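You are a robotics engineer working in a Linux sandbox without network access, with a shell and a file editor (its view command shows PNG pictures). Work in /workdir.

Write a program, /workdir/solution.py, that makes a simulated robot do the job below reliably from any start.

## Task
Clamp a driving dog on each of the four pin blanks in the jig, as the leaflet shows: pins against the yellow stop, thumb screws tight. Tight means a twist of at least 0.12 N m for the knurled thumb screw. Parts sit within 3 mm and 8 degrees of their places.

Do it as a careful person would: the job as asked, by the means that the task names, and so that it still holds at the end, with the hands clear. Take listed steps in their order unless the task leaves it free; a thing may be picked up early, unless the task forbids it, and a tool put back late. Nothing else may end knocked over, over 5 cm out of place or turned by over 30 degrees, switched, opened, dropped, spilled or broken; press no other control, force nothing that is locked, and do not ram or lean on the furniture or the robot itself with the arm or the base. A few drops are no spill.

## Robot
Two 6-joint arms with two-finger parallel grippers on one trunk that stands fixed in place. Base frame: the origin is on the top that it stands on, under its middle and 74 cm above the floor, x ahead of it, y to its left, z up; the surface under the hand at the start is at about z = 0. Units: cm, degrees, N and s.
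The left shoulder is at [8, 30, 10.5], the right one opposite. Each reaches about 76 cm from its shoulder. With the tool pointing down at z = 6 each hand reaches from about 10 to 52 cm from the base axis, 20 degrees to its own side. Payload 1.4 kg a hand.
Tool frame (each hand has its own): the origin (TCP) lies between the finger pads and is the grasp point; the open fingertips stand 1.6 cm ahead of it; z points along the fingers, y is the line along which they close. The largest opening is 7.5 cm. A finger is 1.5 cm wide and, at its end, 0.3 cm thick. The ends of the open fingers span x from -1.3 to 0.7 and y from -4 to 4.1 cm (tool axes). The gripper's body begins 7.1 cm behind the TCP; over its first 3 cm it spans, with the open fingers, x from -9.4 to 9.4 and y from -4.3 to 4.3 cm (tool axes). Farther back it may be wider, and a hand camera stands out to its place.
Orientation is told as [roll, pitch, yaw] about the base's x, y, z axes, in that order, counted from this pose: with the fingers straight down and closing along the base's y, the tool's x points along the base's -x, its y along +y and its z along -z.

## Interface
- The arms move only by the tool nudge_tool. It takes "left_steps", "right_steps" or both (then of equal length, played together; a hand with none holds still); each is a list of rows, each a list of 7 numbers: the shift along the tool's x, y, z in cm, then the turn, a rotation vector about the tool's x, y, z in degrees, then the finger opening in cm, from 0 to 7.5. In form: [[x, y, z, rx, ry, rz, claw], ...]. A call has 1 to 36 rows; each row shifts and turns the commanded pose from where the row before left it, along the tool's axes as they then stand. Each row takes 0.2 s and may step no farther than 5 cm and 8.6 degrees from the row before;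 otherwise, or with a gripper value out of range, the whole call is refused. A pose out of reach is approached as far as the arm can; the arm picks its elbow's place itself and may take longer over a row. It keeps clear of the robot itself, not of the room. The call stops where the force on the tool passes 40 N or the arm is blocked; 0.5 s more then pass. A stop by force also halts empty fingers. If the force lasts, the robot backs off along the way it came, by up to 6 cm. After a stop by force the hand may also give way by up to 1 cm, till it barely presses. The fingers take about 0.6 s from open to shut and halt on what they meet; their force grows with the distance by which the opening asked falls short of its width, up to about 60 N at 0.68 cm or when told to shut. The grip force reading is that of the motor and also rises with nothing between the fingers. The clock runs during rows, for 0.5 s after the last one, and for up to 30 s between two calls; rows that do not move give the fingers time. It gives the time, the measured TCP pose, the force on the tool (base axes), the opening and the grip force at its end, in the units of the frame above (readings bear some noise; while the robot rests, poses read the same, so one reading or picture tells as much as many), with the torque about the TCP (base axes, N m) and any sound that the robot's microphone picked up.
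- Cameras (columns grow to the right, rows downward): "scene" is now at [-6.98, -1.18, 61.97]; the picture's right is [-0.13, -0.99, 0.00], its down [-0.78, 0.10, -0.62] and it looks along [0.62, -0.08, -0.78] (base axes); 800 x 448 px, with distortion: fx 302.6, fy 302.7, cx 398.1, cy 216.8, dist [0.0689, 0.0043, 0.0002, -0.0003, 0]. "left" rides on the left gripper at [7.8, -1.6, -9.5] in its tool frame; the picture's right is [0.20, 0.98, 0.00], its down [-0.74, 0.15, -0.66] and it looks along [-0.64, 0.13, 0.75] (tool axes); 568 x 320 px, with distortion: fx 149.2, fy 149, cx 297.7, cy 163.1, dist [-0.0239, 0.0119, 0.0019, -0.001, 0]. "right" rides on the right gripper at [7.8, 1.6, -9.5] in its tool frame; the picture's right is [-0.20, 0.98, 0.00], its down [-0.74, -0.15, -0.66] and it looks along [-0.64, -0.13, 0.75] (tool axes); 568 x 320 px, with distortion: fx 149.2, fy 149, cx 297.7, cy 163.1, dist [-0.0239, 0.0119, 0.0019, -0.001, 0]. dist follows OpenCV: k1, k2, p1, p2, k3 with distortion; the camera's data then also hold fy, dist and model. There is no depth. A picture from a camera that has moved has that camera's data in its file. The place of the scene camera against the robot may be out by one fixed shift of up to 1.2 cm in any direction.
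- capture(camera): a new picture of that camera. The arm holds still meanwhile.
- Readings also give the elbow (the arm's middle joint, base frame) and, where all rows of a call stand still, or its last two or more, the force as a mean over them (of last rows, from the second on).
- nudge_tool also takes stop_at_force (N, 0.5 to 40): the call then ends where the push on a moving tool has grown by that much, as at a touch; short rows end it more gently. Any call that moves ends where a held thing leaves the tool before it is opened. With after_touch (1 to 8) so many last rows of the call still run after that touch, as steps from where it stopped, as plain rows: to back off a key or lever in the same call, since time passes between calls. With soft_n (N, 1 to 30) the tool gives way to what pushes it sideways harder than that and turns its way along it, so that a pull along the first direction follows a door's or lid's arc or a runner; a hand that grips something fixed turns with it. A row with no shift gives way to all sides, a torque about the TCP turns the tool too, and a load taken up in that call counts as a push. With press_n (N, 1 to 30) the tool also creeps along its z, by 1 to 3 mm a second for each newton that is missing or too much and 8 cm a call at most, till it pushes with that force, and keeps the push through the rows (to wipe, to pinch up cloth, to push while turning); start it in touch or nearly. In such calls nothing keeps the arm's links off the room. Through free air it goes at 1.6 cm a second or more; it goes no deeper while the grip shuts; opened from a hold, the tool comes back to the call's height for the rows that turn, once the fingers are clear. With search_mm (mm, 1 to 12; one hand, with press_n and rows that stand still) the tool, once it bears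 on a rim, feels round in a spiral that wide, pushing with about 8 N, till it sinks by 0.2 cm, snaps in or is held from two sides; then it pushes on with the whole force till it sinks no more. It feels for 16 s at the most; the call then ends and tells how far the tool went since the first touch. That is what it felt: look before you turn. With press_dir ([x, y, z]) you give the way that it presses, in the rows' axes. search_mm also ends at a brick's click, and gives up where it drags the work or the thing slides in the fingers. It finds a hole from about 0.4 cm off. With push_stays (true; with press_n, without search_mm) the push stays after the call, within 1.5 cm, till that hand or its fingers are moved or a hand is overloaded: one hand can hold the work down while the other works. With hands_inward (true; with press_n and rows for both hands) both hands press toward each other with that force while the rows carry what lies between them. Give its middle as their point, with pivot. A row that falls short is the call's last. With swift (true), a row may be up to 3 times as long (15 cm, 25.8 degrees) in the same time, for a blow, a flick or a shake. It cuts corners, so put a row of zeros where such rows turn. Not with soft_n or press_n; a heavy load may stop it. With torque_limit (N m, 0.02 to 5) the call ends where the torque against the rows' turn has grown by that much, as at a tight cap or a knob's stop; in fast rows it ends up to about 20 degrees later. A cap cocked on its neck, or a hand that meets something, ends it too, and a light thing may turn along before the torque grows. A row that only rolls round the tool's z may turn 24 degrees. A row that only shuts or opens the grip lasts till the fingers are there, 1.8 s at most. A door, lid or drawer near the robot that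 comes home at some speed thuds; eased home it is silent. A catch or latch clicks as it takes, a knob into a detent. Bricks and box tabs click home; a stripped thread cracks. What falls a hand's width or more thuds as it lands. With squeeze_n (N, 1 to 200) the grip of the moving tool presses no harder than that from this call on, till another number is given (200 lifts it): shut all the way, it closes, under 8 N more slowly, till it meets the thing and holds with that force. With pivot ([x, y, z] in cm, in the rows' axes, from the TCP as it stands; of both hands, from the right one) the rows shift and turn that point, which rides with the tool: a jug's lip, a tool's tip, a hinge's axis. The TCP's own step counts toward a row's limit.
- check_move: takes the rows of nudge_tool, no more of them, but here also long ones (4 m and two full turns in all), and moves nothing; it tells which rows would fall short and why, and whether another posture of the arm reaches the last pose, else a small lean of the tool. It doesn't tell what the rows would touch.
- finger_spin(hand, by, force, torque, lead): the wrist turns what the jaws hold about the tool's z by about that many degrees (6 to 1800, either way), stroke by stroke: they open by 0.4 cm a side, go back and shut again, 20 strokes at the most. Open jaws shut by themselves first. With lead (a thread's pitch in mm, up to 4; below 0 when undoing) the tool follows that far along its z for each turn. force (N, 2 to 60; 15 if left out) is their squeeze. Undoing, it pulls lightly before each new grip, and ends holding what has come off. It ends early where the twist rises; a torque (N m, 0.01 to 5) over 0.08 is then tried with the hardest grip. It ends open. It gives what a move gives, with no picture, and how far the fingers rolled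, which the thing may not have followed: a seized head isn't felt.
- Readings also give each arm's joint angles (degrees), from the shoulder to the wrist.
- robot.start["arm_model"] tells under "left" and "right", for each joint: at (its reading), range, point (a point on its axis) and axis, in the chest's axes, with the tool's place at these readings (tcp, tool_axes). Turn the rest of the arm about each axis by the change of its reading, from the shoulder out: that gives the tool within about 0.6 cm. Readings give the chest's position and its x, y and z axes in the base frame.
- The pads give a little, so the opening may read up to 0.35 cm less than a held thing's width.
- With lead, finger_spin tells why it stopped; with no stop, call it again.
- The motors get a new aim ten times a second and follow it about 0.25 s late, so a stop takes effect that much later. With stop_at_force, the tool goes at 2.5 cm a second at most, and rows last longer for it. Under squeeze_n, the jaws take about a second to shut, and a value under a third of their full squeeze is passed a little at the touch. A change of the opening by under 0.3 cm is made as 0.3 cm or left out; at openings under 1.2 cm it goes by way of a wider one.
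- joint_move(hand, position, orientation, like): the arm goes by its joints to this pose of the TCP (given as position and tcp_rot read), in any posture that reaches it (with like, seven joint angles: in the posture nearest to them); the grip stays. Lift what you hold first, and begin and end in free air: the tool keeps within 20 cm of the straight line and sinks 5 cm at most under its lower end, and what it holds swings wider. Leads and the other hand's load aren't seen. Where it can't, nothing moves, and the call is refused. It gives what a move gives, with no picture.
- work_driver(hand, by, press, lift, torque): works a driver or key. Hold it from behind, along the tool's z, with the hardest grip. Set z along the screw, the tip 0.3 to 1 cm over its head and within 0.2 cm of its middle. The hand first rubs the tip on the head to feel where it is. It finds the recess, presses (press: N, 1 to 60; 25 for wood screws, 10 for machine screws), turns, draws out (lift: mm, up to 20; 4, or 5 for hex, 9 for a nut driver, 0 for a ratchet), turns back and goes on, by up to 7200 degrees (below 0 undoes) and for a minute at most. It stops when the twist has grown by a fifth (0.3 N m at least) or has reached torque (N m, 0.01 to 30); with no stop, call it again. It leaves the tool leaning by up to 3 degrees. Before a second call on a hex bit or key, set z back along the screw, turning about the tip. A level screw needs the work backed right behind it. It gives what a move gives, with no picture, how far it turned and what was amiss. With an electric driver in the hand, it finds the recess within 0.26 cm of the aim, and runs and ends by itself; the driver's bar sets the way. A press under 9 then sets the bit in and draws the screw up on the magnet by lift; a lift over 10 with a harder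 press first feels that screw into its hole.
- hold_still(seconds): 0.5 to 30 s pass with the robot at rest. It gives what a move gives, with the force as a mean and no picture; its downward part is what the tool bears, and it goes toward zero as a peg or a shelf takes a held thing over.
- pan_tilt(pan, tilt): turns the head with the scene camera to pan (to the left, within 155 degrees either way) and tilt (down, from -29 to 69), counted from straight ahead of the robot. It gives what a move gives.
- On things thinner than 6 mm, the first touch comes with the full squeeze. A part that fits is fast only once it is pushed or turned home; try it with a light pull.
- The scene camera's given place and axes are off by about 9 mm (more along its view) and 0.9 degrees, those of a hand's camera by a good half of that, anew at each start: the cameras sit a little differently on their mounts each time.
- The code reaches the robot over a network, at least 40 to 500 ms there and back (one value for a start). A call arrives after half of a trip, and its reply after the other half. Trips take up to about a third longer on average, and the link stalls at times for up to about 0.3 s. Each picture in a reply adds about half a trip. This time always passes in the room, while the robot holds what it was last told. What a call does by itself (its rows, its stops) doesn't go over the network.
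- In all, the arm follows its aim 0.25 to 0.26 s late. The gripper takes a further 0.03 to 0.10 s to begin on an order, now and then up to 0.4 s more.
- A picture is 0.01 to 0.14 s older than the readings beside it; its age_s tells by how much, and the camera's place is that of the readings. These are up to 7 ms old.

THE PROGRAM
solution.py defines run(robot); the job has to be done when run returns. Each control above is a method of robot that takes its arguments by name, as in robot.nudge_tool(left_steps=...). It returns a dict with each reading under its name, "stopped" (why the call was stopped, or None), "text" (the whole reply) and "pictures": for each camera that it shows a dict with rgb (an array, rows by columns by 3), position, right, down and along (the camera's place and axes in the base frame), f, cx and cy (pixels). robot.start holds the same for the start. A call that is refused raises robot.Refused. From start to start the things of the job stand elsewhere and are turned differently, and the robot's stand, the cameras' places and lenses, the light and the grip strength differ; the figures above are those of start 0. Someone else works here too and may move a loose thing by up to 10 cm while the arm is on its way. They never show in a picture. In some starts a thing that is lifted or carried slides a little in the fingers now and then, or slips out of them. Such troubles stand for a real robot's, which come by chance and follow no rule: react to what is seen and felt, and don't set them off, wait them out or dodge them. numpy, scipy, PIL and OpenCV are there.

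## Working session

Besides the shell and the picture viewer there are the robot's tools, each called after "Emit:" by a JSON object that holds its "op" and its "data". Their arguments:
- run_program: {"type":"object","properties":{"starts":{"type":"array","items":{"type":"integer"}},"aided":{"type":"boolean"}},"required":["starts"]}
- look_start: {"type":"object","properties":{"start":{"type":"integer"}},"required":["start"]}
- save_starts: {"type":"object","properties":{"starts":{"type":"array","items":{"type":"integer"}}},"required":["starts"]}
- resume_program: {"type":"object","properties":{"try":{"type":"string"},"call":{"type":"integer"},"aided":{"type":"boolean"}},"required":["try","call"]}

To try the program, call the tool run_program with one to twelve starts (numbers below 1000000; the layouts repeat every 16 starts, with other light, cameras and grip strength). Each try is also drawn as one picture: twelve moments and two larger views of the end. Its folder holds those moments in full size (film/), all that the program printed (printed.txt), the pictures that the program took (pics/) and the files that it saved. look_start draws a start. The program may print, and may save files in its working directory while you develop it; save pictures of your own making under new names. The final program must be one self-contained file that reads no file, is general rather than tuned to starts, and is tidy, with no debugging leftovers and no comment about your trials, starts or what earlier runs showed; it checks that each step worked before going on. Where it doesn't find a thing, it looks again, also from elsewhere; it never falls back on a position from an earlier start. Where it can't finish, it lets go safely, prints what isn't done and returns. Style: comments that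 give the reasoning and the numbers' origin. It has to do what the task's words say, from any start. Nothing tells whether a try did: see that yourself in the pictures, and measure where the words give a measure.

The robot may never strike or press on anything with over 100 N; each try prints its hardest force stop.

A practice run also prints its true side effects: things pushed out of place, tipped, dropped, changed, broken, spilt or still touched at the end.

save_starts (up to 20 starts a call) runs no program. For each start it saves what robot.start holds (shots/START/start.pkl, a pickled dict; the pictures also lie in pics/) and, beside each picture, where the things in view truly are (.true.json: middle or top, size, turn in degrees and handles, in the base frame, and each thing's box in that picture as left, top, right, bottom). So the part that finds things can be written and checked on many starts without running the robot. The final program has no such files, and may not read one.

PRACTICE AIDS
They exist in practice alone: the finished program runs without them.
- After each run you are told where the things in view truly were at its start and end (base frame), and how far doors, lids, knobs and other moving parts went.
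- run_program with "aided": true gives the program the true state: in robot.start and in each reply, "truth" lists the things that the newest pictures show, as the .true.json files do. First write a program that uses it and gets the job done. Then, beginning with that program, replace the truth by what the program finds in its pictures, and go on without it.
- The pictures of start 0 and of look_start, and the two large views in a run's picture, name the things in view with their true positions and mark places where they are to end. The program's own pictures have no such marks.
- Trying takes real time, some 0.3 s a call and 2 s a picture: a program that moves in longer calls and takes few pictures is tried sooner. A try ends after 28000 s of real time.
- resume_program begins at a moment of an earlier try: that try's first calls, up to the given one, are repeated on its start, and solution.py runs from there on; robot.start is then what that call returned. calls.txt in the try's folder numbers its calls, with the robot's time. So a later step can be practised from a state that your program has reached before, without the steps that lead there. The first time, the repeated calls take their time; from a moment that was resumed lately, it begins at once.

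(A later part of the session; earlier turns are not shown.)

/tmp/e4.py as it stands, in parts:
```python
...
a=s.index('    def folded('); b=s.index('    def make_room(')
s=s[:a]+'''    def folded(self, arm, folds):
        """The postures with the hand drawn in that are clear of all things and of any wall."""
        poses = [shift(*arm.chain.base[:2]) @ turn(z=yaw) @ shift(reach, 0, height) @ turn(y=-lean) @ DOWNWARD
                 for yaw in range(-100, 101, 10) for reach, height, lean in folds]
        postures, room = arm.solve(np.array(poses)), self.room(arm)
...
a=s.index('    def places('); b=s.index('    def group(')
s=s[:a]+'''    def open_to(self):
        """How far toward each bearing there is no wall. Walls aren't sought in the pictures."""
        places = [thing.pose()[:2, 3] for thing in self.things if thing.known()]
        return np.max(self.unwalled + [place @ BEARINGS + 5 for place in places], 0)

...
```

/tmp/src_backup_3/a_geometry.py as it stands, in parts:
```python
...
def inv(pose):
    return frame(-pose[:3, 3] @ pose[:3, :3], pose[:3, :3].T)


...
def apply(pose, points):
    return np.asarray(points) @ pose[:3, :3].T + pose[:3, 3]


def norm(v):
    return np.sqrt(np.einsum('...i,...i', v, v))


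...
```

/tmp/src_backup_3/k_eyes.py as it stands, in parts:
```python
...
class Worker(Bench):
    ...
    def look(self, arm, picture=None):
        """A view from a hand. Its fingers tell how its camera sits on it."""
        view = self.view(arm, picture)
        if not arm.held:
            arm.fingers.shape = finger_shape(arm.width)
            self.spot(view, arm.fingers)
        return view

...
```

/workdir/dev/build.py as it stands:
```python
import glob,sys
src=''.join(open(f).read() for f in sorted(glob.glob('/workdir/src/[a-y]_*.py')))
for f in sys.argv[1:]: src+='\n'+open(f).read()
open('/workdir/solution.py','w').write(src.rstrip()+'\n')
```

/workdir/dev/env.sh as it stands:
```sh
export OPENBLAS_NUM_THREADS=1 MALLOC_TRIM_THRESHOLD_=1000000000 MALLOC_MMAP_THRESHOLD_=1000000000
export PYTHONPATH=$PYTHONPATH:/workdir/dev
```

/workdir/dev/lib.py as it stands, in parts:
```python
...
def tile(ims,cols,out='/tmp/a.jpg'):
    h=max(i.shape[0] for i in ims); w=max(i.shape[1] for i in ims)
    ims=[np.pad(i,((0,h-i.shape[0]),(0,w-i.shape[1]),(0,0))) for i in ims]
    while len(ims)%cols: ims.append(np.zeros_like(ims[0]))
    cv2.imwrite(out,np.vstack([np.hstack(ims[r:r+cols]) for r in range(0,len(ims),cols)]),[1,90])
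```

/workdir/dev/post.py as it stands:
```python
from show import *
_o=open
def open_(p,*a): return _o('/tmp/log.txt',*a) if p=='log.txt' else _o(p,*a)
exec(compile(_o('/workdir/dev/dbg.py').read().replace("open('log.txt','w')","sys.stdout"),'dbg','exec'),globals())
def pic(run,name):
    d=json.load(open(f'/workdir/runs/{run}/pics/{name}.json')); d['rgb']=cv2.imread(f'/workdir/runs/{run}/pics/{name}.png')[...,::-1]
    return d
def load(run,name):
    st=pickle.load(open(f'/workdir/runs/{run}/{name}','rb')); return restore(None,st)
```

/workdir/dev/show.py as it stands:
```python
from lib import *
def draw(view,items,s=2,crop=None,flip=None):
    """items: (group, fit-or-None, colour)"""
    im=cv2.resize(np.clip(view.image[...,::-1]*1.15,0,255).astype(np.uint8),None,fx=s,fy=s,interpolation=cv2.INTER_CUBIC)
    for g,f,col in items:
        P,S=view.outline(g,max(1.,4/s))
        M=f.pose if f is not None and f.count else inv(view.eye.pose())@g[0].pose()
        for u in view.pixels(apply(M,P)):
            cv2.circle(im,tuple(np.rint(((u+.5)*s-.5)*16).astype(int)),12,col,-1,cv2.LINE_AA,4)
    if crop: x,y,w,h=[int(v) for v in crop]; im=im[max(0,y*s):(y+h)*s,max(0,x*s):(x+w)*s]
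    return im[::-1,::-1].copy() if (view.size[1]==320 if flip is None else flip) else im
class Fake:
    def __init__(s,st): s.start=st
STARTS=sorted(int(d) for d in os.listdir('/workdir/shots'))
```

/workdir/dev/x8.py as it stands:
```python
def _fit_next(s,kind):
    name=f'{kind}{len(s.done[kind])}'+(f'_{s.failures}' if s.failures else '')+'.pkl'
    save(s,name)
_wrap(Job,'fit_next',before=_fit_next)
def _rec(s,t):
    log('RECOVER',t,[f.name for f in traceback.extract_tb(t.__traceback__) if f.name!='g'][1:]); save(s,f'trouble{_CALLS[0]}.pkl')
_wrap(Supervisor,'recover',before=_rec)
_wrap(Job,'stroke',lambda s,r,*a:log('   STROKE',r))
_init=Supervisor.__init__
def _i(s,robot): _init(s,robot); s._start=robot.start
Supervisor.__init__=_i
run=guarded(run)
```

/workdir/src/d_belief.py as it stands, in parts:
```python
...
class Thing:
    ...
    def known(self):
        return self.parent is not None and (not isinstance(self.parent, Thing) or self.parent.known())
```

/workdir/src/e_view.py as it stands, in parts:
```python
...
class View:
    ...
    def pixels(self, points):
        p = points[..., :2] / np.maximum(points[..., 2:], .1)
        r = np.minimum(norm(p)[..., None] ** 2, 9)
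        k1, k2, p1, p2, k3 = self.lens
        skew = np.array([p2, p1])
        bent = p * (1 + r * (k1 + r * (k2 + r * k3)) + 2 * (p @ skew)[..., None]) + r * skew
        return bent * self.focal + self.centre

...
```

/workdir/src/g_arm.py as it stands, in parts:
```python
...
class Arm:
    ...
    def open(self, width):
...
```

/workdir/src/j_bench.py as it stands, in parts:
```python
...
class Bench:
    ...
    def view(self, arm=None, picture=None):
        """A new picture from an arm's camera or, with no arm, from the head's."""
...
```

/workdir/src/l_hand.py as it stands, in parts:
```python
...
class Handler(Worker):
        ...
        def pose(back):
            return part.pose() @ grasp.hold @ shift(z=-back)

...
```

Emit:
{"op": "run_program", "data": {"starts": [1,4,5,7,0,2,6,3], "aided": true}}

```text
start 1: the program ran to its end; ended at 29 s after 14 calls; force stops 0; side effects: none; picture: runs/026_start1/film.png
truly, at the start (base frame, cm): tailed driving dog middle [34.8, -43.9, 3.7], turned -92.0 degrees; plain pin blank middle [27.8, 26.2, 2.6], turned -83.0 degrees; tailed driving dog middle [34.5, -50.3, 3.7], turned -92.0 degrees; plain pin blank middle [28.3, 22.0, 2.6], turned -83.0 degrees; tailed driving dog middle [41.2, -44.2, 3.7], turned -92.0 degrees; plain pin blank middle [28.8, 17.9, 2.6], turned -83.0 degrees; tailed driving dog middle [40.9, -50.6, 3.7], turned -92.0 degrees; plain pin blank middle [29.3, 13.7, 2.6], turned -83.0 degrees; knurled thumb screw middle [23.0, -39.0, 1.8], turned -92.0 degrees; knurled thumb screw middle [22.8, -44.2, 1.8], turned -92.0 degrees; knurled thumb screw middle [28.2, -39.2, 1.8], turned -92.0 degrees; knurled thumb screw middle [28.0, -44.4, 1.8], turned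 -92.0 degrees; pin rest middle [28.6, 19.9, 1.4], turned -83.0 degrees; screw block middle [25.5, -41.7, 0.9], turned -92.0 degrees; dog block middle [37.8, -47.3, 1.4], turned -92.0 degrees; brown crate middle [67.0, 35.5, 5.2], turned -87.0 degrees
truly, at the end (base frame, cm): tailed driving dog middle [34.8, -43.9, 3.7], turned -92.0 degrees; plain pin blank middle [27.8, 26.2, 2.6], turned -83.0 degrees; tailed driving dog middle [34.5, -50.3, 3.7], turned -92.0 degrees; plain pin blank middle [28.3, 22.0, 2.6], turned -83.0 degrees; plain pin blank middle [28.8, 17.9, 2.6], turned -83.0 degrees; tailed driving dog middle [40.9, -50.6, 3.7], turned -92.0 degrees; plain pin blank middle [29.3, 13.7, 2.6], turned -83.0 degrees; knurled thumb screw middle [23.1, -39.0, 1.8], turned -92.0 degrees; knurled thumb screw middle [22.9, -44.2, 1.8], turned -92.0 degrees; knurled thumb screw middle [27.8, -40.6, 2.8], turned -1.0 degrees; knurled thumb screw middle [28.0, -44.4, 1.8], turned -92.0 degrees; screw block middle [25.6, -41.6, 0.9], turned -92.0 degrees; dog block middle [37.8, -47.3, 1.4], turned -92.0 degrees; pin rest middle [28.6, 19.9, 1.4], turned -83.0 degrees; brown crate middle [67.0, 35.5, 5.2], turned -87.0 degrees; leaflet middle [54.8, -8.1, 13.3], turned -83.0 degrees
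line 2101, in save
    try: pickle.dump(_state(job),open(name,'wb'))
                     ~~~~~~^^^^^
  File "solution.py", line 2110, in _state
    return dict(start={k:v for k,v in job._start.items()},x=job.belief.x,cov=job.belief.cov,things=[(ref(t.parent),t.nominal) for t in things],
                                      ^^^^^^^^^^
AttributeError: 'Supervisor' object has no attribute '_start'

calls 14 views 7 real 46 cpu 12

start 4: the program ran to its end; ended at 36 s after 16 calls; force stops 0; side effects: none; picture: runs/026_start4/film.png
truly, at the start (base frame, cm): tailed driving dog middle [33.3, -41.8, 3.7], turned -67.0 degrees; plain pin blank middle [31.5, 31.6, 2.6], turned -73.0 degrees; tailed driving dog middle [35.8, -47.7, 3.7], turned -67.0 degrees; plain pin blank middle [32.8, 27.6, 2.6], turned -73.0 degrees; tailed driving dog middle [39.2, -39.4, 3.7], turned -67.0 degrees; plain pin blank middle [34.0, 23.6, 2.6], turned -73.0 degrees; tailed driving dog middle [41.7, -45.3, 3.7], turned -67.0 degrees; plain pin blank middle [35.2, 19.6, 2.6], turned -73.0 degrees; knurled thumb screw middle [19.1, -38.8, 1.8], turned -80.0 degrees; knurled thumb screw middle [20.0, -43.9, 1.8], turned -80.0 degrees; knurled thumb screw middle [24.2, -37.9, 1.8], turned -80.0 degrees; knurled thumb screw middle [25.1, -43.0, 1.8], turned -80.0 degrees; pin rest middle [33.4, 25.6, 1.4], turned -73.0 degrees; screw block middle [22.1, -40.9, 0.9], turned -80.0 degrees; dog block middle [37.5, -43.5, 1.4], turned -67.0 degrees; brown crate middle [67.0, 35.5, 5.2], turned -87.0 degrees
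truly, at the end (base frame, cm): tailed driving dog middle [33.3, -41.8, 3.7], turned -68.0 degrees; plain pin blank middle [31.5, 31.6, 2.6], turned -73.0 degrees; tailed driving dog middle [39.6, -34.3, 1.6], turned -151.0 degrees; plain pin blank middle [32.8, 27.6, 2.6], turned -73.0 degrees; tailed driving dog middle [39.2, -39.4, 3.7], turned -68.0 degrees; plain pin blank middle [34.0, 23.6, 2.6], turned -73.0 degrees; tailed driving dog middle [41.7, -45.3, 3.7], turned -67.0 degrees; plain pin blank middle [35.2, 19.6, 2.6], turned -73.0 degrees; knurled thumb screw middle [20.0, -43.9, 1.8], turned -80.0 degrees; knurled thumb screw middle [24.2, -37.9, 1.8], turned -80.0 degrees; knurled thumb screw middle [25.1, -43.0, 1.8], turned -80.0 degrees; dog block middle [37.5, -43.6, 1.4], turned -68.0 degrees; pin rest middle [33.4, 25.6, 1.4], turned -73.0 degrees; screw block middle [22.1, -40.9, 0.9], turned -80.0 degrees; leaflet middle [56.3, -13.4, 13.3], turned -91.0 degrees; brown crate middle [67.0, 35.5, 5.2], turned -87.0 degrees
line 2101, in save
    try: pickle.dump(_state(job),open(name,'wb'))
                     ~~~~~~^^^^^
  File "solution.py", line 2110, in _state
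    return dict(start={k:v for k,v in job._start.items()},x=job.belief.x,cov=job.belief.cov,things=[(ref(t.parent),t.nominal) for t in things],
                                      ^^^^^^^^^^
AttributeError: 'Supervisor' object has no attribute '_start'

calls 16 views 7 real 47 cpu 10

start 5: the program ran to its end; ended at 50 s after 15 calls; force stops 0; side effects: none; picture: runs/026_start5/film.png
truly, at the start (base frame, cm): tailed driving dog middle [33.0, -37.4, 3.7], turned -95.0 degrees; plain pin blank middle [33.8, 30.2, 2.6], turned -82.0 degrees; tailed driving dog middle [32.5, -43.8, 3.7], turned -95.0 degrees; plain pin blank middle [34.4, 26.0, 2.6], turned -82.0 degrees; tailed driving dog middle [39.4, -38.0, 3.7], turned -95.0 degrees; plain pin blank middle [34.9, 21.8, 2.6], turned -82.0 degrees; tailed driving dog middle [38.9, -44.3, 3.7], turned -95.0 degrees; plain pin blank middle [35.5, 17.7, 2.6], turned -82.0 degrees; knurled thumb screw middle [18.5, -41.2, 1.8], turned -73.0 degrees; knurled thumb screw middle [20.0, -46.2, 1.8], turned -73.0 degrees; knurled thumb screw middle [23.5, -39.8, 1.8], turned -73.0 degrees; knurled thumb screw middle [25.0, -44.7, 1.8], turned -73.0 degrees; pin rest middle [34.7, 23.9, 1.4], turned -82.0 degrees; screw block middle [21.8, -43.0, 0.9], turned -73.0 degrees; dog block middle [36.0, -40.9, 1.4], turned -95.0 degrees; brown crate middle [67.0, 35.5, 5.2], turned -87.0 degrees
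truly, at the end (base frame, cm): tailed driving dog middle [33.0, -37.4, 3.7], turned -95.0 degrees; plain pin blank middle [30.5, 4.4, 0.6], turned -89.0 degrees; tailed driving dog middle [32.5, -43.8, 3.7], turned -95.0 degrees; plain pin blank middle [34.4, 26.0, 2.6], turned -82.0 degrees; tailed driving dog middle [39.4, -38.0, 3.7], turned -95.0 degrees; plain pin blank middle [34.9, 21.8, 2.6], turned -82.0 degrees; tailed driving dog middle [38.9, -44.3, 3.7], turned -95.0 degrees; plain pin blank middle [35.5, 17.7, 2.6], turned -82.0 degrees; knurled thumb screw middle [18.5, -41.2, 1.8], turned -73.0 degrees; knurled thumb screw middle [20.0, -46.2, 1.8], turned -73.0 degrees; knurled thumb screw middle [23.5, -39.8, 1.8], turned -73.0 degrees; knurled thumb screw middle [25.0, -44.7, 1.8], turned -73.0 degrees; pin rest middle [34.7, 23.9, 1.4], turned -82.0 degrees; leaflet middle [60.2, -18.8, 13.3], turned -103.0 degrees; dog block middle [36.0, -40.9, 1.4], turned -95.0 degrees; screw block middle [21.8, -43.0, 0.9], turned -73.0 degrees
line 2101, in save
    try: pickle.dump(_state(job),open(name,'wb'))
                     ~~~~~~^^^^^
  File "solution.py", line 2110, in _state
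    return dict(start={k:v for k,v in job._start.items()},x=job.belief.x,cov=job.belief.cov,things=[(ref(t.parent),t.nominal) for t in things],
                                      ^^^^^^^^^^
AttributeError: 'Supervisor' object has no attribute '_start'

calls 15 views 7 real 73 cpu 25

start 7: the program ran to its end; ended at 29 s after 14 calls; force stops 0; side effects: none; picture: runs/026_start7/film.png
truly, at the start (base frame, cm): tailed driving dog middle [33.4, -40.0, 3.7], turned -75.0 degrees; plain pin blank middle [35.0, 27.9, 2.6], turned -123.0 degrees; tailed driving dog middle [35.0, -46.2, 3.7], turned -75.0 degrees; plain pin blank middle [32.7, 24.4, 2.6], turned -123.0 degrees; tailed driving dog middle [39.6, -38.4, 3.7], turned -75.0 degrees; plain pin blank middle [30.5, 20.8, 2.6], turned -123.0 degrees; tailed driving dog middle [41.2, -44.6, 3.7], turned -75.0 degrees; plain pin blank middle [28.2, 17.3, 2.6], turned -123.0 degrees; knurled thumb screw middle [15.6, -40.5, 1.8], turned -73.0 degrees; knurled thumb screw middle [17.0, -45.4, 1.8], turned -73.0 degrees; knurled thumb screw middle [20.5, -39.0, 1.8], turned -73.0 degrees; knurled thumb screw middle [22.0, -44.0, 1.8], turned -73.0 degrees; pin rest middle [31.6, 22.6, 1.4], turned -123.0 degrees; screw block middle [18.8, -42.2, 0.9], turned -73.0 degrees; dog block middle [37.3, -42.3, 1.4], turned -75.0 degrees; brown crate middle [67.0, 35.5, 5.2], turned -87.0 degrees
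truly, at the end (base frame, cm): tailed driving dog middle [26.3, -22.9, 1.5], turned -54.0 degrees; plain pin blank middle [35.0, 27.9, 2.6], turned -123.0 degrees; tailed driving dog middle [35.0, -46.2, 3.7], turned -75.0 degrees; plain pin blank middle [32.7, 24.4, 2.6], turned -123.0 degrees; tailed driving dog middle [39.6, -38.4, 3.7], turned -75.0 degrees; plain pin blank middle [30.5, 20.8, 2.6], turned -123.0 degrees; tailed driving dog middle [41.2, -44.6, 3.7], turned -75.0 degrees; plain pin blank middle [28.2, 17.3, 2.6], turned -123.0 degrees; knurled thumb screw middle [15.6, -40.5, 1.8], turned -73.0 degrees; knurled thumb screw middle [17.0, -45.4, 1.8], turned -73.0 degrees; knurled thumb screw middle [20.5, -39.0, 1.8], turned -73.0 degrees; pin rest middle [31.6, 22.6, 1.4], turned -123.0 degrees; leaflet middle [56.6, -25.1, 13.3], turned -92.0 degrees; dog block middle [37.3, -42.3, 1.4], turned -75.0 degrees; screw block middle [18.8, -42.2, 0.9], turned -73.0 degrees; brown crate middle [67.0, 35.5, 5.2], turned -87.0 degrees
line 2101, in save
    try: pickle.dump(_state(job),open(name,'wb'))
                     ~~~~~~^^^^^
  File "solution.py", line 2110, in _state
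    return dict(start={k:v for k,v in job._start.items()},x=job.belief.x,cov=job.belief.cov,things=[(ref(t.parent),t.nominal) for t in things],
                                      ^^^^^^^^^^
AttributeError: 'Supervisor' object has no attribute '_start'

calls 14 views 7 real 47 cpu 10

start 0: the program ran to its end; ended at 40 s after 16 calls; force stops 0; side effects: none; picture: runs/026_start0/film.png
truly, at the start (base frame, cm): tailed driving dog middle [20.6, -3.4, 3.7], turned -176.0 degrees; plain pin blank middle [79.5, 10.1, 2.6], turned -148.0 degrees; tailed driving dog middle [14.2, -3.9, 3.7], turned -176.0 degrees; plain pin blank middle [76.0, 7.8, 2.6], turned -148.0 degrees; tailed driving dog middle [21.0, -9.8, 3.7], turned -176.0 degrees; plain pin blank middle [72.4, 5.6, 2.6], turned -148.0 degrees; tailed driving dog middle [14.6, -10.3, 3.7], turned -176.0 degrees; plain pin blank middle [68.9, 3.3, 2.6], turned -148.0 degrees; knurled thumb screw middle [27.3, 15.3, 1.8], turned 152.0 degrees; knurled thumb screw middle [22.7, 17.7, 1.8], turned 152.0 degrees; knurled thumb screw middle [24.9, 10.7, 1.8], turned 152.0 degrees; knurled thumb screw middle [20.3, 13.1, 1.8], turned 152.0 degrees; screw block middle [23.8, 14.2, 0.9], turned 152.0 degrees; leaflet middle [64.5, -29.4, 13.3], turned -159.0 degrees; dog block middle [17.6, -6.8, 1.4], turned -176.0 degrees; pin rest middle [74.2, 6.7, 1.4], turned -148.0 degrees
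truly, at the end (base frame, cm): tailed driving dog middle [24.3, -6.9, 2.2], turned -107.0 degrees; plain pin blank middle [79.5, 10.1, 2.6], turned -148.0 degrees; tailed driving dog middle [14.2, -3.9, 3.7], turned -176.0 degrees; plain pin blank middle [76.0, 7.8, 2.6], turned -148.0 degrees; tailed driving dog middle [21.0, -9.8, 3.7], turned -176.0 degrees; plain pin blank middle [72.4, 5.6, 2.6], turned -148.0 degrees; tailed driving dog middle [14.6, -10.3, 3.7], turned -176.0 degrees; plain pin blank middle [68.9, 3.3, 2.6], turned -148.0 degrees; knurled thumb screw middle [27.3, 15.3, 1.8], turned 152.0 degrees; knurled thumb screw middle [22.7, 17.7, 1.8], turned 152.0 degrees; knurled thumb screw middle [24.9, 10.7, 1.8], turned 152.0 degrees; knurled thumb screw middle [20.3, 13.1, 1.8], turned 152.0 degrees; dog block middle [17.6, -6.8, 1.4], turned -176.0 degrees; screw block middle [23.8, 14.2, 0.9], turned 152.0 degrees; leaflet middle [64.5, -29.4, 13.3], turned -159.0 degrees
line 2101, in save
    try: pickle.dump(_state(job),open(name,'wb'))
                     ~~~~~~^^^^^
  File "solution.py", line 2110, in _state
    return dict(start={k:v for k,v in job._start.items()},x=job.belief.x,cov=job.belief.cov,things=[(ref(t.parent),t.nominal) for t in things],
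                                      ^^^^^^^^^^
AttributeError: 'Supervisor' object has no attribute '_start'

calls 16 views 7 real 51 cpu 12

start 2: the program ran to its end; ended at 38 s after 14 calls; force stops 0; side effects: none; picture: runs/026_start2/film.png
truly, at the start (base frame, cm): tailed driving dog middle [16.3, -5.4, 3.7], turned -170.0 degrees; plain pin blank middle [79.9, 6.8, 2.6], turned -149.0 degrees; tailed driving dog middle [10.0, -6.5, 3.7], turned -170.0 degrees; plain pin blank middle [76.3, 4.6, 2.6], turned -149.0 degrees; tailed driving dog middle [17.3, -11.7, 3.7], turned -170.0 degrees; plain pin blank middle [72.7, 2.4, 2.6], turned -149.0 degrees; tailed driving dog middle [11.0, -12.8, 3.7], turned -170.0 degrees; plain pin blank middle [69.2, 0.2, 2.6], turned -149.0 degrees; knurled thumb screw middle [31.7, 19.3, 1.8], turned -163.0 degrees; knurled thumb screw middle [26.7, 17.7, 1.8], turned -163.0 degrees; knurled thumb screw middle [33.2, 14.3, 1.8], turned -163.0 degrees; knurled thumb screw middle [28.3, 12.8, 1.8], turned -163.0 degrees; screw block middle [30.0, 16.0, 0.9], turned -163.0 degrees; dog block middle [13.6, -9.1, 1.4], turned -170.0 degrees; pin rest middle [74.5, 3.5, 1.4], turned -149.0 degrees
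truly, at the end (base frame, cm): tailed driving dog middle [16.3, -5.4, 3.7], turned -170.0 degrees; plain pin blank middle [79.9, 6.8, 2.6], turned -149.0 degrees; tailed driving dog middle [10.0, -6.5, 3.7], turned -170.0 degrees; plain pin blank middle [76.3, 4.6, 2.6], turned -149.0 degrees; tailed driving dog middle [21.2, -17.9, 0.7], turned -28.0 degrees; plain pin blank middle [72.7, 2.4, 2.6], turned -149.0 degrees; tailed driving dog middle [11.0, -12.8, 3.7], turned -170.0 degrees; plain pin blank middle [69.2, 0.2, 2.6], turned -149.0 degrees; knurled thumb screw middle [31.7, 19.3, 1.8], turned -163.0 degrees; knurled thumb screw middle [26.7, 17.7, 1.8], turned -163.0 degrees; knurled thumb screw middle [33.2, 14.3, 1.8], turned -163.0 degrees; knurled thumb screw middle [28.3, 12.8, 1.8], turned -163.0 degrees; screw block middle [30.0, 16.0, 0.9], turned -163.0 degrees; dog block middle [13.6, -9.1, 1.4], turned -170.0 degrees; pin rest middle [74.5, 3.5, 1.4], turned -149.0 degrees
line 2101, in save
    try: pickle.dump(_state(job),open(name,'wb'))
                     ~~~~~~^^^^^
  File "solution.py", line 2110, in _state
    return dict(start={k:v for k,v in job._start.items()},x=job.belief.x,cov=job.belief.cov,things=[(ref(t.parent),t.nominal) for t in things],
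                                      ^^^^^^^^^^
AttributeError: 'Supervisor' object has no attribute '_start'

calls 14 views 7 real 51 cpu 10

start 6: the program ran to its end; ended at 47 s after 17 calls; force stops 0; side effects: none; picture: runs/026_start6/film.png
truly, at the start (base frame, cm): tailed driving dog middle [35.5, -58.8, 3.7], turned -89.0 degrees; plain pin blank middle [36.9, -3.7, 2.6], turned -115.0 degrees; tailed driving dog middle [35.6, -65.2, 3.7], turned -89.0 degrees; plain pin blank middle [35.1, -7.5, 2.6], turned -115.0 degrees; tailed driving dog middle [41.9, -58.7, 3.7], turned -89.0 degrees; plain pin blank middle [33.3, -11.3, 2.6], turned -115.0 degrees; tailed driving dog middle [42.0, -65.1, 3.7], turned -89.0 degrees; plain pin blank middle [31.6, -15.1, 2.6], turned -115.0 degrees; knurled thumb screw middle [22.6, -59.5, 1.8], turned -77.0 degrees; knurled thumb screw middle [23.7, -64.6, 1.8], turned -77.0 degrees; knurled thumb screw middle [27.6, -58.4, 1.8], turned -77.0 degrees; knurled thumb screw middle [28.8, -63.4, 1.8], turned -77.0 degrees; leaflet middle [57.2, -32.0, 13.3], turned -87.0 degrees; pin rest middle [34.2, -9.4, 1.4], turned -115.0 degrees; brown crate middle [67.0, 15.5, 5.2], turned -87.0 degrees; dog block middle [38.8, -62.0, 1.4], turned -89.0 degrees
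truly, at the end (base frame, cm): plain pin blank middle [36.9, -3.7, 2.6], turned -115.0 degrees; tailed driving dog middle [35.6, -65.2, 3.7], turned -89.0 degrees; plain pin blank middle [36.4, -10.4, 2.6], turned -114.0 degrees; plain pin blank middle [33.3, -11.3, 2.6], turned -115.0 degrees; plain pin blank middle [31.6, -15.1, 2.6], turned -115.0 degrees; knurled thumb screw middle [22.6, -59.5, 1.8], turned -77.0 degrees; knurled thumb screw middle [23.7, -64.6, 1.8], turned -77.0 degrees; knurled thumb screw middle [27.6, -58.4, 1.8], turned -77.0 degrees; knurled thumb screw middle [28.8, -63.4, 1.8], turned -77.0 degrees; pin rest middle [34.2, -9.4, 1.4], turned -115.0 degrees; leaflet middle [57.2, -32.0, 13.3], turned -87.0 degrees; brown crate middle [67.0, 15.5, 5.2], turned -87.0 degrees; dog block middle [38.8, -62.0, 1.4], turned -89.0 degrees
line 2101, in save
    try: pickle.dump(_state(job),open(name,'wb'))
                     ~~~~~~^^^^^
  File "solution.py", line 2110, in _state
    return dict(start={k:v for k,v in job._start.items()},x=job.belief.x,cov=job.belief.cov,things=[(ref(t.parent),t.nominal) for t in things],
                                      ^^^^^^^^^^
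AttributeError: 'Supervisor' object has no attribute '_start'

calls 17 views 10 real 82 cpu 27

start 3: the program ran to its end; ended at 37 s after 15 calls; force stops 0; side effects: none; picture: runs/026_start3/film.png
truly, at the start (base frame, cm): tailed driving dog middle [23.4, -60.8, 3.7], turned -73.0 degrees; plain pin blank middle [22.0, -0.7, 2.6], turned -97.0 degrees; tailed driving dog middle [25.3, -66.9, 3.7], turned -73.0 degrees; plain pin blank middle [21.4, -4.8, 2.6], turned -97.0 degrees; tailed driving dog middle [29.5, -58.9, 3.7], turned -73.0 degrees; plain pin blank middle [20.9, -9.0, 2.6], turned -97.0 degrees; tailed driving dog middle [31.4, -65.0, 3.7], turned -73.0 degrees; plain pin blank middle [20.4, -13.2, 2.6], turned -97.0 degrees; knurled thumb screw middle [2.2, -53.4, 1.8], turned -99.0 degrees; knurled thumb screw middle [1.4, -58.5, 1.8], turned -99.0 degrees; knurled thumb screw middle [7.3, -54.2, 1.8], turned -99.0 degrees; knurled thumb screw middle [6.5, -59.3, 1.8], turned -99.0 degrees; leaflet middle [49.2, -47.6, 13.3], turned -92.0 degrees; brown crate middle [57.0, 15.5, 5.2], turned -87.0 degrees; pin rest middle [21.2, -6.9, 1.4], turned -97.0 degrees; dog block middle [27.4, -62.9, 1.4], turned -73.0 degrees
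truly, at the end (base frame, cm): plain pin blank middle [22.0, -0.7, 2.6], turned -97.0 degrees; tailed driving dog middle [25.3, -66.9, 3.7], turned -73.0 degrees; plain pin blank middle [21.4, -4.8, 2.6], turned -97.0 degrees; tailed driving dog middle [29.5, -58.9, 3.7], turned -73.0 degrees; plain pin blank middle [20.9, -9.0, 2.6], turned -97.0 degrees; plain pin blank middle [20.4, -13.2, 2.6], turned -97.0 degrees; knurled thumb screw middle [2.2, -53.4, 1.8], turned -99.0 degrees; knurled thumb screw middle [1.4, -58.5, 1.8], turned -99.0 degrees; knurled thumb screw middle [7.3, -54.2, 1.8], turned -99.0 degrees; knurled thumb screw middle [14.9, -57.7, 1.4], turned -67.0 degrees; screw block middle [4.3, -56.3, 0.9], turned -99.0 degrees; dog block middle [27.4, -62.9, 1.4], turned -73.0 degrees; brown crate middle [57.0, 15.5, 5.2], turned -87.0 degrees; leaflet middle [49.2, -47.6, 13.3], turned -92.0 degrees; pin rest middle [21.2, -6.9, 1.4], turned -97.0 degrees
line 2101, in save
    try: pickle.dump(_state(job),open(name,'wb'))
                     ~~~~~~^^^^^
  File "solution.py", line 2110, in _state
    return dict(start={k:v for k,v in job._start.items()},x=job.belief.x,cov=job.belief.cov,things=[(ref(t.parent),t.nominal) for t in things],
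                                      ^^^^^^^^^^
AttributeError: 'Supervisor' object has no attribute '_start'

calls 15 views 7 real 50 cpu 14
```

```bash
cd /workdir; . dev/env.sh; head -n -1 dev/x8.py >> dev/dbg.py; echo 'run=guarded(run)' > dev/x8.py; python dev/build.py dev/dbg.py dev/x9.py dev/x8.py; python -m py_compile solution.py; tail -3 solution.py
```

```text
        pickle.dump(out,open('drops.pkl','wb'))

run=guarded(run)
```

Emit:
{"op": "run_program", "data": {"starts": [1,4,5,7,0,3], "aided": true}}

```text
start 1: the program ran to its end; ended at 138 s after 64 calls; force stops 0; side effects: none; picture: runs/027_start1/film.png
truly, at the start (base frame, cm): tailed driving dog middle [34.8, -43.9, 3.7], turned -92.0 degrees; plain pin blank middle [27.8, 26.2, 2.6], turned -83.0 degrees; tailed driving dog middle [34.5, -50.3, 3.7], turned -92.0 degrees; plain pin blank middle [28.3, 22.0, 2.6], turned -83.0 degrees; tailed driving dog middle [41.2, -44.2, 3.7], turned -92.0 degrees; plain pin blank middle [28.8, 17.9, 2.6], turned -83.0 degrees; tailed driving dog middle [40.9, -50.6, 3.7], turned -92.0 degrees; plain pin blank middle [29.3, 13.7, 2.6], turned -83.0 degrees; knurled thumb screw middle [23.0, -39.0, 1.8], turned -92.0 degrees; knurled thumb screw middle [22.8, -44.2, 1.8], turned -92.0 degrees; knurled thumb screw middle [28.2, -39.2, 1.8], turned -92.0 degrees; knurled thumb screw middle [28.0, -44.4, 1.8], turned -92.0 degrees; pin rest middle [28.6, 19.9, 1.4], turned -83.0 degrees; screw block middle [25.5, -41.7, 0.9], turned -92.0 degrees; dog block middle [37.8, -47.3, 1.4], turned -92.0 degrees; brown crate middle [67.0, 35.5, 5.2], turned -87.0 degrees
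truly, at the end (base frame, cm): tailed driving dog middle [34.4, -42.8, 5.4], turned -106.0 degrees; plain pin blank middle [27.8, 26.2, 2.6], turned -83.0 degrees; tailed driving dog middle [34.5, -50.3, 3.7], turned -93.0 degrees; plain pin blank middle [31.4, 16.0, 2.6], turned -145.0 degrees; tailed driving dog middle [41.2, -44.2, 3.7], turned -93.0 degrees; plain pin blank middle [28.8, 17.9, 2.6], turned -83.0 degrees; tailed driving dog middle [40.9, -50.6, 3.7], turned -93.0 degrees; plain pin blank middle [29.3, 13.7, 2.6], turned -83.0 degrees; knurled thumb screw middle [23.0, -39.0, 1.8], turned -92.0 degrees; knurled thumb screw middle [22.8, -44.2, 1.8], turned -92.0 degrees; knurled thumb screw middle [28.2, -40.7, 2.8], turned 178.0 degrees; knurled thumb screw middle [28.0, -44.4, 1.8], turned -92.0 degrees; pin rest middle [28.6, 19.9, 1.4], turned -83.0 degrees; leaflet middle [54.8, -8.1, 13.3], turned -83.0 degrees; brown crate middle [67.0, 35.5, 5.2], turned -87.0 degrees; screw block middle [25.5, -41.7, 0.9], turned -92.0 degrees
calls 64 views 24 real 166 cpu 42

start 4: the program ran to its end; ended at 146 s after 62 calls; force stops 0; side effects: none; picture: runs/027_start4/film.png
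truly, at the start (base frame, cm): tailed driving dog middle [33.3, -41.8, 3.7], turned -67.0 degrees; plain pin blank middle [31.5, 31.6, 2.6], turned -73.0 degrees; tailed driving dog middle [35.8, -47.7, 3.7], turned -67.0 degrees; plain pin blank middle [32.8, 27.6, 2.6], turned -73.0 degrees; tailed driving dog middle [39.2, -39.4, 3.7], turned -67.0 degrees; plain pin blank middle [34.0, 23.6, 2.6], turned -73.0 degrees; tailed driving dog middle [41.7, -45.3, 3.7], turned -67.0 degrees; plain pin blank middle [35.2, 19.6, 2.6], turned -73.0 degrees; knurled thumb screw middle [19.1, -38.8, 1.8], turned -80.0 degrees; knurled thumb screw middle [20.0, -43.9, 1.8], turned -80.0 degrees; knurled thumb screw middle [24.2, -37.9, 1.8], turned -80.0 degrees; knurled thumb screw middle [25.1, -43.0, 1.8], turned -80.0 degrees; pin rest middle [33.4, 25.6, 1.4], turned -73.0 degrees; screw block middle [22.1, -40.9, 0.9], turned -80.0 degrees; dog block middle [37.5, -43.5, 1.4], turned -67.0 degrees; brown crate middle [67.0, 35.5, 5.2], turned -87.0 degrees
truly, at the end (base frame, cm): plain pin blank middle [31.5, 31.6, 2.6], turned -73.0 degrees; plain pin blank middle [33.6, 23.5, 2.6], turned -73.0 degrees; plain pin blank middle [35.2, 19.6, 2.6], turned -73.0 degrees; knurled thumb screw middle [19.1, -38.8, 1.8], turned -80.0 degrees; knurled thumb screw middle [20.0, -43.9, 1.8], turned -80.0 degrees; knurled thumb screw middle [25.1, -43.0, 1.8], turned -80.0 degrees; pin rest middle [33.4, 25.6, 1.4], turned -73.0 degrees; screw block middle [22.1, -40.9, 0.9], turned -80.0 degrees
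calls 62 views 24 real 158 cpu 39

start 5: the program ran to its end; ended at 141 s after 61 calls; force stops 0; side effects: none; picture: runs/027_start5/film.png
truly, at the start (base frame, cm): tailed driving dog middle [33.0, -37.4, 3.7], turned -95.0 degrees; plain pin blank middle [33.8, 30.2, 2.6], turned -82.0 degrees; tailed driving dog middle [32.5, -43.8, 3.7], turned -95.0 degrees; plain pin blank middle [34.4, 26.0, 2.6], turned -82.0 degrees; tailed driving dog middle [39.4, -38.0, 3.7], turned -95.0 degrees; plain pin blank middle [34.9, 21.8, 2.6], turned -82.0 degrees; tailed driving dog middle [38.9, -44.3, 3.7], turned -95.0 degrees; plain pin blank middle [35.5, 17.7, 2.6], turned -82.0 degrees; knurled thumb screw middle [18.5, -41.2, 1.8], turned -73.0 degrees; knurled thumb screw middle [20.0, -46.2, 1.8], turned -73.0 degrees; knurled thumb screw middle [23.5, -39.8, 1.8], turned -73.0 degrees; knurled thumb screw middle [25.0, -44.7, 1.8], turned -73.0 degrees; pin rest middle [34.7, 23.9, 1.4], turned -82.0 degrees; screw block middle [21.8, -43.0, 0.9], turned -73.0 degrees; dog block middle [36.0, -40.9, 1.4], turned -95.0 degrees; brown crate middle [67.0, 35.5, 5.2], turned -87.0 degrees
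truly, at the end (base frame, cm): tailed driving dog middle [33.1, -37.4, 3.7], turned -95.0 degrees; plain pin blank middle [31.0, 14.6, 0.6], turned -91.0 degrees; tailed driving dog middle [32.5, -43.8, 3.7], turned -95.0 degrees; plain pin blank middle [34.4, 26.0, 2.6], turned -82.0 degrees; tailed driving dog middle [29.7, -16.9, 2.1], turned 3.0 degrees; plain pin blank middle [34.9, 21.9, 2.6], turned -82.0 degrees; plain pin blank middle [35.5, 17.7, 2.6], turned -82.0 degrees; knurled thumb screw middle [18.5, -41.3, 1.8], turned -73.0 degrees; knurled thumb screw middle [23.5, -39.8, 1.8], turned -73.0 degrees; knurled thumb screw middle [25.0, -44.7, 1.8], turned -73.0 degrees; pin rest middle [34.7, 23.9, 1.4], turned -82.0 degrees; brown crate middle [67.0, 35.5, 5.2], turned -87.0 degrees; screw block middle [21.8, -43.0, 0.9], turned -73.0 degrees
calls 61 views 24 real 149 cpu 41

start 7: the program ran to its end; ended at 131 s after 62 calls; force stops 0; side effects: none; picture: runs/027_start7/film.png
truly, at the start (base frame, cm): tailed driving dog middle [33.4, -40.0, 3.7], turned -75.0 degrees; plain pin blank middle [35.0, 27.9, 2.6], turned -123.0 degrees; tailed driving dog middle [35.0, -46.2, 3.7], turned -75.0 degrees; plain pin blank middle [32.7, 24.4, 2.6], turned -123.0 degrees; tailed driving dog middle [39.6, -38.4, 3.7], turned -75.0 degrees; plain pin blank middle [30.5, 20.8, 2.6], turned -123.0 degrees; tailed driving dog middle [41.2, -44.6, 3.7], turned -75.0 degrees; plain pin blank middle [28.2, 17.3, 2.6], turned -123.0 degrees; knurled thumb screw middle [15.6, -40.5, 1.8], turned -73.0 degrees; knurled thumb screw middle [17.0, -45.4, 1.8], turned -73.0 degrees; knurled thumb screw middle [20.5, -39.0, 1.8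], turned -73.0 degrees; knurled thumb screw middle [22.0, -44.0, 1.8], turned -73.0 degrees; pin rest middle [31.6, 22.6, 1.4], turned -123.0 degrees; screw block middle [18.8, -42.2, 0.9], turned -73.0 degrees; dog block middle [37.3, -42.3, 1.4], turned -75.0 degrees; brown crate middle [67.0, 35.5, 5.2], turned -87.0 degrees
truly, at the end (base frame, cm): tailed driving dog middle [33.5, -25.0, 2.4], turned -121.0 degrees; plain pin blank middle [34.9, 27.9, 2.6], turned -123.0 degrees; tailed driving dog middle [35.0, -46.2, 3.7], turned -75.0 degrees; plain pin blank middle [32.7, 24.4, 2.6], turned -123.0 degrees; tailed driving dog middle [39.6, -38.4, 3.7], turned -75.0 degrees; plain pin blank middle [30.5, 20.8, 2.6], turned -123.0 degrees; tailed driving dog middle [41.2, -44.6, 3.7], turned -75.0 degrees; plain pin blank middle [28.2, 17.3, 2.6], turned -123.0 degrees; knurled thumb screw middle [15.5, -40.4, 1.8], turned -73.0 degrees; knurled thumb screw middle [26.1, -38.8, 1.4], turned 79.0 degrees; knurled thumb screw middle [20.5, -39.0, 1.8], turned -74.0 degrees; knurled thumb screw middle [22.0, -43.9, 1.8], turned -74.0 degrees; pin rest middle [31.6, 22.6, 1.4], turned -123.0 degrees; screw block middle [18.8, -42.2, 0.9], turned -74.0 degrees; leaflet middle [56.6, -25.1, 13.3], turned -92.0 degrees; dog block middle [37.3, -42.3, 1.4], turned -75.0 degrees
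calls 62 views 24 real 159 cpu 40

start 0: the program ran to its end; ended at 153 s after 61 calls; force stops 0; side effects: none; picture: runs/027_start0/film.png
truly, at the start (base frame, cm): tailed driving dog middle [20.6, -3.4, 3.7], turned -176.0 degrees; plain pin blank middle [79.5, 10.1, 2.6], turned -148.0 degrees; tailed driving dog middle [14.2, -3.9, 3.7], turned -176.0 degrees; plain pin blank middle [76.0, 7.8, 2.6], turned -148.0 degrees; tailed driving dog middle [21.0, -9.8, 3.7], turned -176.0 degrees; plain pin blank middle [72.4, 5.6, 2.6], turned -148.0 degrees; tailed driving dog middle [14.6, -10.3, 3.7], turned -176.0 degrees; plain pin blank middle [68.9, 3.3, 2.6], turned -148.0 degrees; knurled thumb screw middle [27.3, 15.3, 1.8], turned 152.0 degrees; knurled thumb screw middle [22.7, 17.7, 1.8], turned 152.0 degrees; knurled thumb screw middle [24.9, 10.7, 1.8], turned 152.0 degrees; knurled thumb screw middle [20.3, 13.1, 1.8], turned 152.0 degrees; screw block middle [23.8, 14.2, 0.9], turned 152.0 degrees; leaflet middle [64.5, -29.4, 13.3], turned -159.0 degrees; dog block middle [17.6, -6.8, 1.4], turned -176.0 degrees; pin rest middle [74.2, 6.7, 1.4], turned -148.0 degrees
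truly, at the end (base frame, cm): tailed driving dog middle [31.6, 1.6, 1.5], turned 146.0 degrees; plain pin blank middle [79.4, 10.0, 2.6], turned -148.0 degrees; tailed driving dog middle [14.2, -3.9, 3.7], turned -176.0 degrees; plain pin blank middle [75.9, 7.8, 2.6], turned -148.0 degrees; tailed driving dog middle [21.0, -9.8, 3.7], turned -176.0 degrees; plain pin blank middle [72.3, 5.5, 2.6], turned -148.0 degrees; tailed driving dog middle [14.6, -10.3, 3.7], turned -176.0 degrees; plain pin blank middle [62.9, 1.4, 0.6], turned -152.0 degrees; knurled thumb screw middle [27.3, 15.3, 1.8], turned 152.0 degrees; knurled thumb screw middle [22.7, 17.7, 1.8], turned 152.0 degrees; knurled thumb screw middle [29.7, 5.6, 2.2], turned -41.0 degrees; knurled thumb screw middle [20.3, 13.1, 1.8], turned 152.0 degrees; dog block middle [17.6, -6.8, 1.4], turned -176.0 degrees; screw block middle [23.8, 14.2, 0.9], turned 152.0 degrees; leaflet middle [64.5, -29.4, 13.3], turned -159.0 degrees; pin rest middle [74.1, 6.6, 1.4], turned -148.0 degrees
calls 61 views 23 real 171 cpu 38

start 3: the program ran to its end; ended at 157 s after 61 calls; force stops 0; side effects: none; picture: runs/027_start3/film.png
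truly, at the start (base frame, cm): tailed driving dog middle [23.4, -60.8, 3.7], turned -73.0 degrees; plain pin blank middle [22.0, -0.7, 2.6], turned -97.0 degrees; tailed driving dog middle [25.3, -66.9, 3.7], turned -73.0 degrees; plain pin blank middle [21.4, -4.8, 2.6], turned -97.0 degrees; tailed driving dog middle [29.5, -58.9, 3.7], turned -73.0 degrees; plain pin blank middle [20.9, -9.0, 2.6], turned -97.0 degrees; tailed driving dog middle [31.4, -65.0, 3.7], turned -73.0 degrees; plain pin blank middle [20.4, -13.2, 2.6], turned -97.0 degrees; knurled thumb screw middle [2.2, -53.4, 1.8], turned -99.0 degrees; knurled thumb screw middle [1.4, -58.5, 1.8], turned -99.0 degrees; knurled thumb screw middle [7.3, -54.2, 1.8], turned -99.0 degrees; knurled thumb screw middle [6.5, -59.3, 1.8], turned -99.0 degrees; leaflet middle [49.2, -47.6, 13.3], turned -92.0 degrees; brown crate middle [57.0, 15.5, 5.2], turned -87.0 degrees; pin rest middle [21.2, -6.9, 1.4], turned -97.0 degrees; dog block middle [27.4, -62.9, 1.4], turned -73.0 degrees
truly, at the end (base frame, cm): tailed driving dog middle [24.4, -55.7, 1.6], turned -170.0 degrees; plain pin blank middle [23.4, -1.7, 3.2], turned -105.0 degrees; tailed driving dog middle [25.3, -66.9, 3.7], turned -73.0 degrees; plain pin blank middle [21.4, -4.8, 2.6], turned -97.0 degrees; tailed driving dog middle [29.5, -58.9, 3.7], turned -83.0 degrees; plain pin blank middle [20.9, -9.0, 2.6], turned -97.0 degrees; tailed driving dog middle [31.4, -65.0, 3.7], turned -73.0 degrees; plain pin blank middle [20.4, -13.2, 2.6], turned -97.0 degrees; knurled thumb screw middle [2.2, -53.4, 1.8], turned -99.0 degrees; knurled thumb screw middle [1.4, -58.5, 1.8], turned -99.0 degrees; brown crate middle [57.0,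 15.5, 5.2], turned -87.0 degrees; pin rest middle [21.2, -6.9, 1.4], turned -97.0 degrees; leaflet middle [49.2, -47.6, 13.3], turned -92.0 degrees
calls 61 views 24 real 183 cpu 50
```

```bash
cd /workdir; . dev/env.sh; cat > dev/drops.py <<'E'
from post import *
import io,contextlib
def cases():
    out=[]
    for r in sorted(glob.glob('/workdir/runs/027_*')):
        D=pickle.load(open(r+'/drops.pkl','rb'))
        for kind in dict.fromkeys(d[0] for d in D):
            out.append((r.split('/')[-1],kind,[d for d in D if d[0]==kind]))
    return out
def open_view(run,d):
    j=load(run,d[1]); arm={a.side:a for a in j.arms}.get(d[2])
    return j,(j.look(arm,d[3]) if arm else j.view(None,d[3]))
def true_place(run,kind,D):
    j=load(run,D[0][1]); known=[p.pose()[:3,3] for p in j.parts[kind] if p.known()]
    for d in D:
        for t in d[4] or []:
            if kind in t['name'] and 'block' not in t['name'] and 'rest' not in t['name']:
                c=np.array(t['centre'])
                if min(norm((c-k)[:2]) for k in known)>1.3 or abs(c[2]-{'dog':3.7,'pin':2.6,'screw':1.8}[kind])>.15: return t
E
cat > /tmp/t.py <<'E'
from drops import *
import builtins
log=lambda *a:None
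import post,drops; post.log=log
ims=[]
for run,kind,D in cases():
    t=true_place(run,kind,D)
    print(run,kind,D[0][5][:3,3].round(1),t and (t['centre'],t['size'],t.get('tilt')))
    if not t: continue
    for d in D[:3]:
        j,v=open_view(run,d)
        u=v.pixels(apply(inv(v.eye.pose()),np.array(t['centre'],float))).astype(int)
        im=np.pad(np.clip(v.image[...,::-1],0,255).astype(np.uint8),((300,300),(300,300),(0,0)))
        h=70 if kind=='pin' else 40
        ims.append(cv2.resize(im[max(u[1]+300-h,0):u[1]+300+h,max(u[0]+300-h,0):u[0]+300+h],(200,200),interpolation=cv2.INTER_CUBIC))
tile(ims,9)
E
python /tmp/t.py
```

```text
027_start0 dog [29.6  0.3 13.9] ([31.6, 1.6, 1.5], [3.1, 1.4, 6.5], 90)
027_start0 pin [62.7  1.7 10.7] ([62.9, 1.4, 0.6], [1.2, 15.0, 1.2], 45)
027_start0 screw [30.7  0.1 11.8] ([29.7, 5.6, 2.2], [2.2, 2.2, 2.8], 180)
027_start1 screw [ 33.  -34.1   8.9] ([28.2, -40.7, 2.8], [2.2, 2.2, 2.8], 90)
027_start1 pin [33.7  7.9 11.8] ([31.4, 16.0, 2.6], [1.2, 15.0, 1.2], 90)
027_start1 dog [ 36.5 -33.5  13. ] ([34.4, -42.8, 5.4], [3.1, 1.4, 6.5], 24)
027_start3 screw [ 17.2 -55.1   9.4] ([13.8, -58.8, 1.4], [2.2, 2.2, 2.8], 180)
027_start3 pin [28.  -5.3  7.1] ([23.4, -1.7, 3.2], [1.2, 15.0, 1.2], 4)
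027_start3 dog [ 28.3 -52.4  13. ] ([24.4, -55.7, 1.6], [3.1, 1.4, 6.5], 90)
027_start4 dog [ 40.1 -36.   16.5] ([33.5, -33.9, 1.6], [3.1, 1.4, 6.5], 90)
027_start4 screw [ 31.3 -33.7   9.4] ([28.8, -34.9, 1.4], [2.2, 2.2, 2.8], 180)
027_start4 pin [35.4 15.4  8.6] ([33.6, 23.5, 2.6], [1.2, 15.0, 1.2], 0)
027_start5 pin [25.6 -6.5 10.6] ([31.0, 14.6, 0.6], [1.2, 15.0, 1.2], 28)
027_start5 screw [ 25.9 -43.5  10. ] ([16.8, -47.1, 1.4], [2.2, 2.2, 2.8], 180)
027_start5 dog [ 34.8 -20.7  14.5] ([29.7, -16.9, 2.1], [3.1, 1.4, 6.5], 72)
027_start7 dog [ 35.2 -20.8  14.3] ([33.5, -25.0, 2.4], [3.1, 1.4, 6.5], 90)
027_start7 pin [35.9 18.7  8.9] ([34.9, 27.9, 2.6], [1.2, 15.0, 1.2], 0)
027_start7 screw [ 31.  -37.7  10.7] ([26.1, -38.8, 1.4], [2.2, 2.2, 2.8], 180)
```

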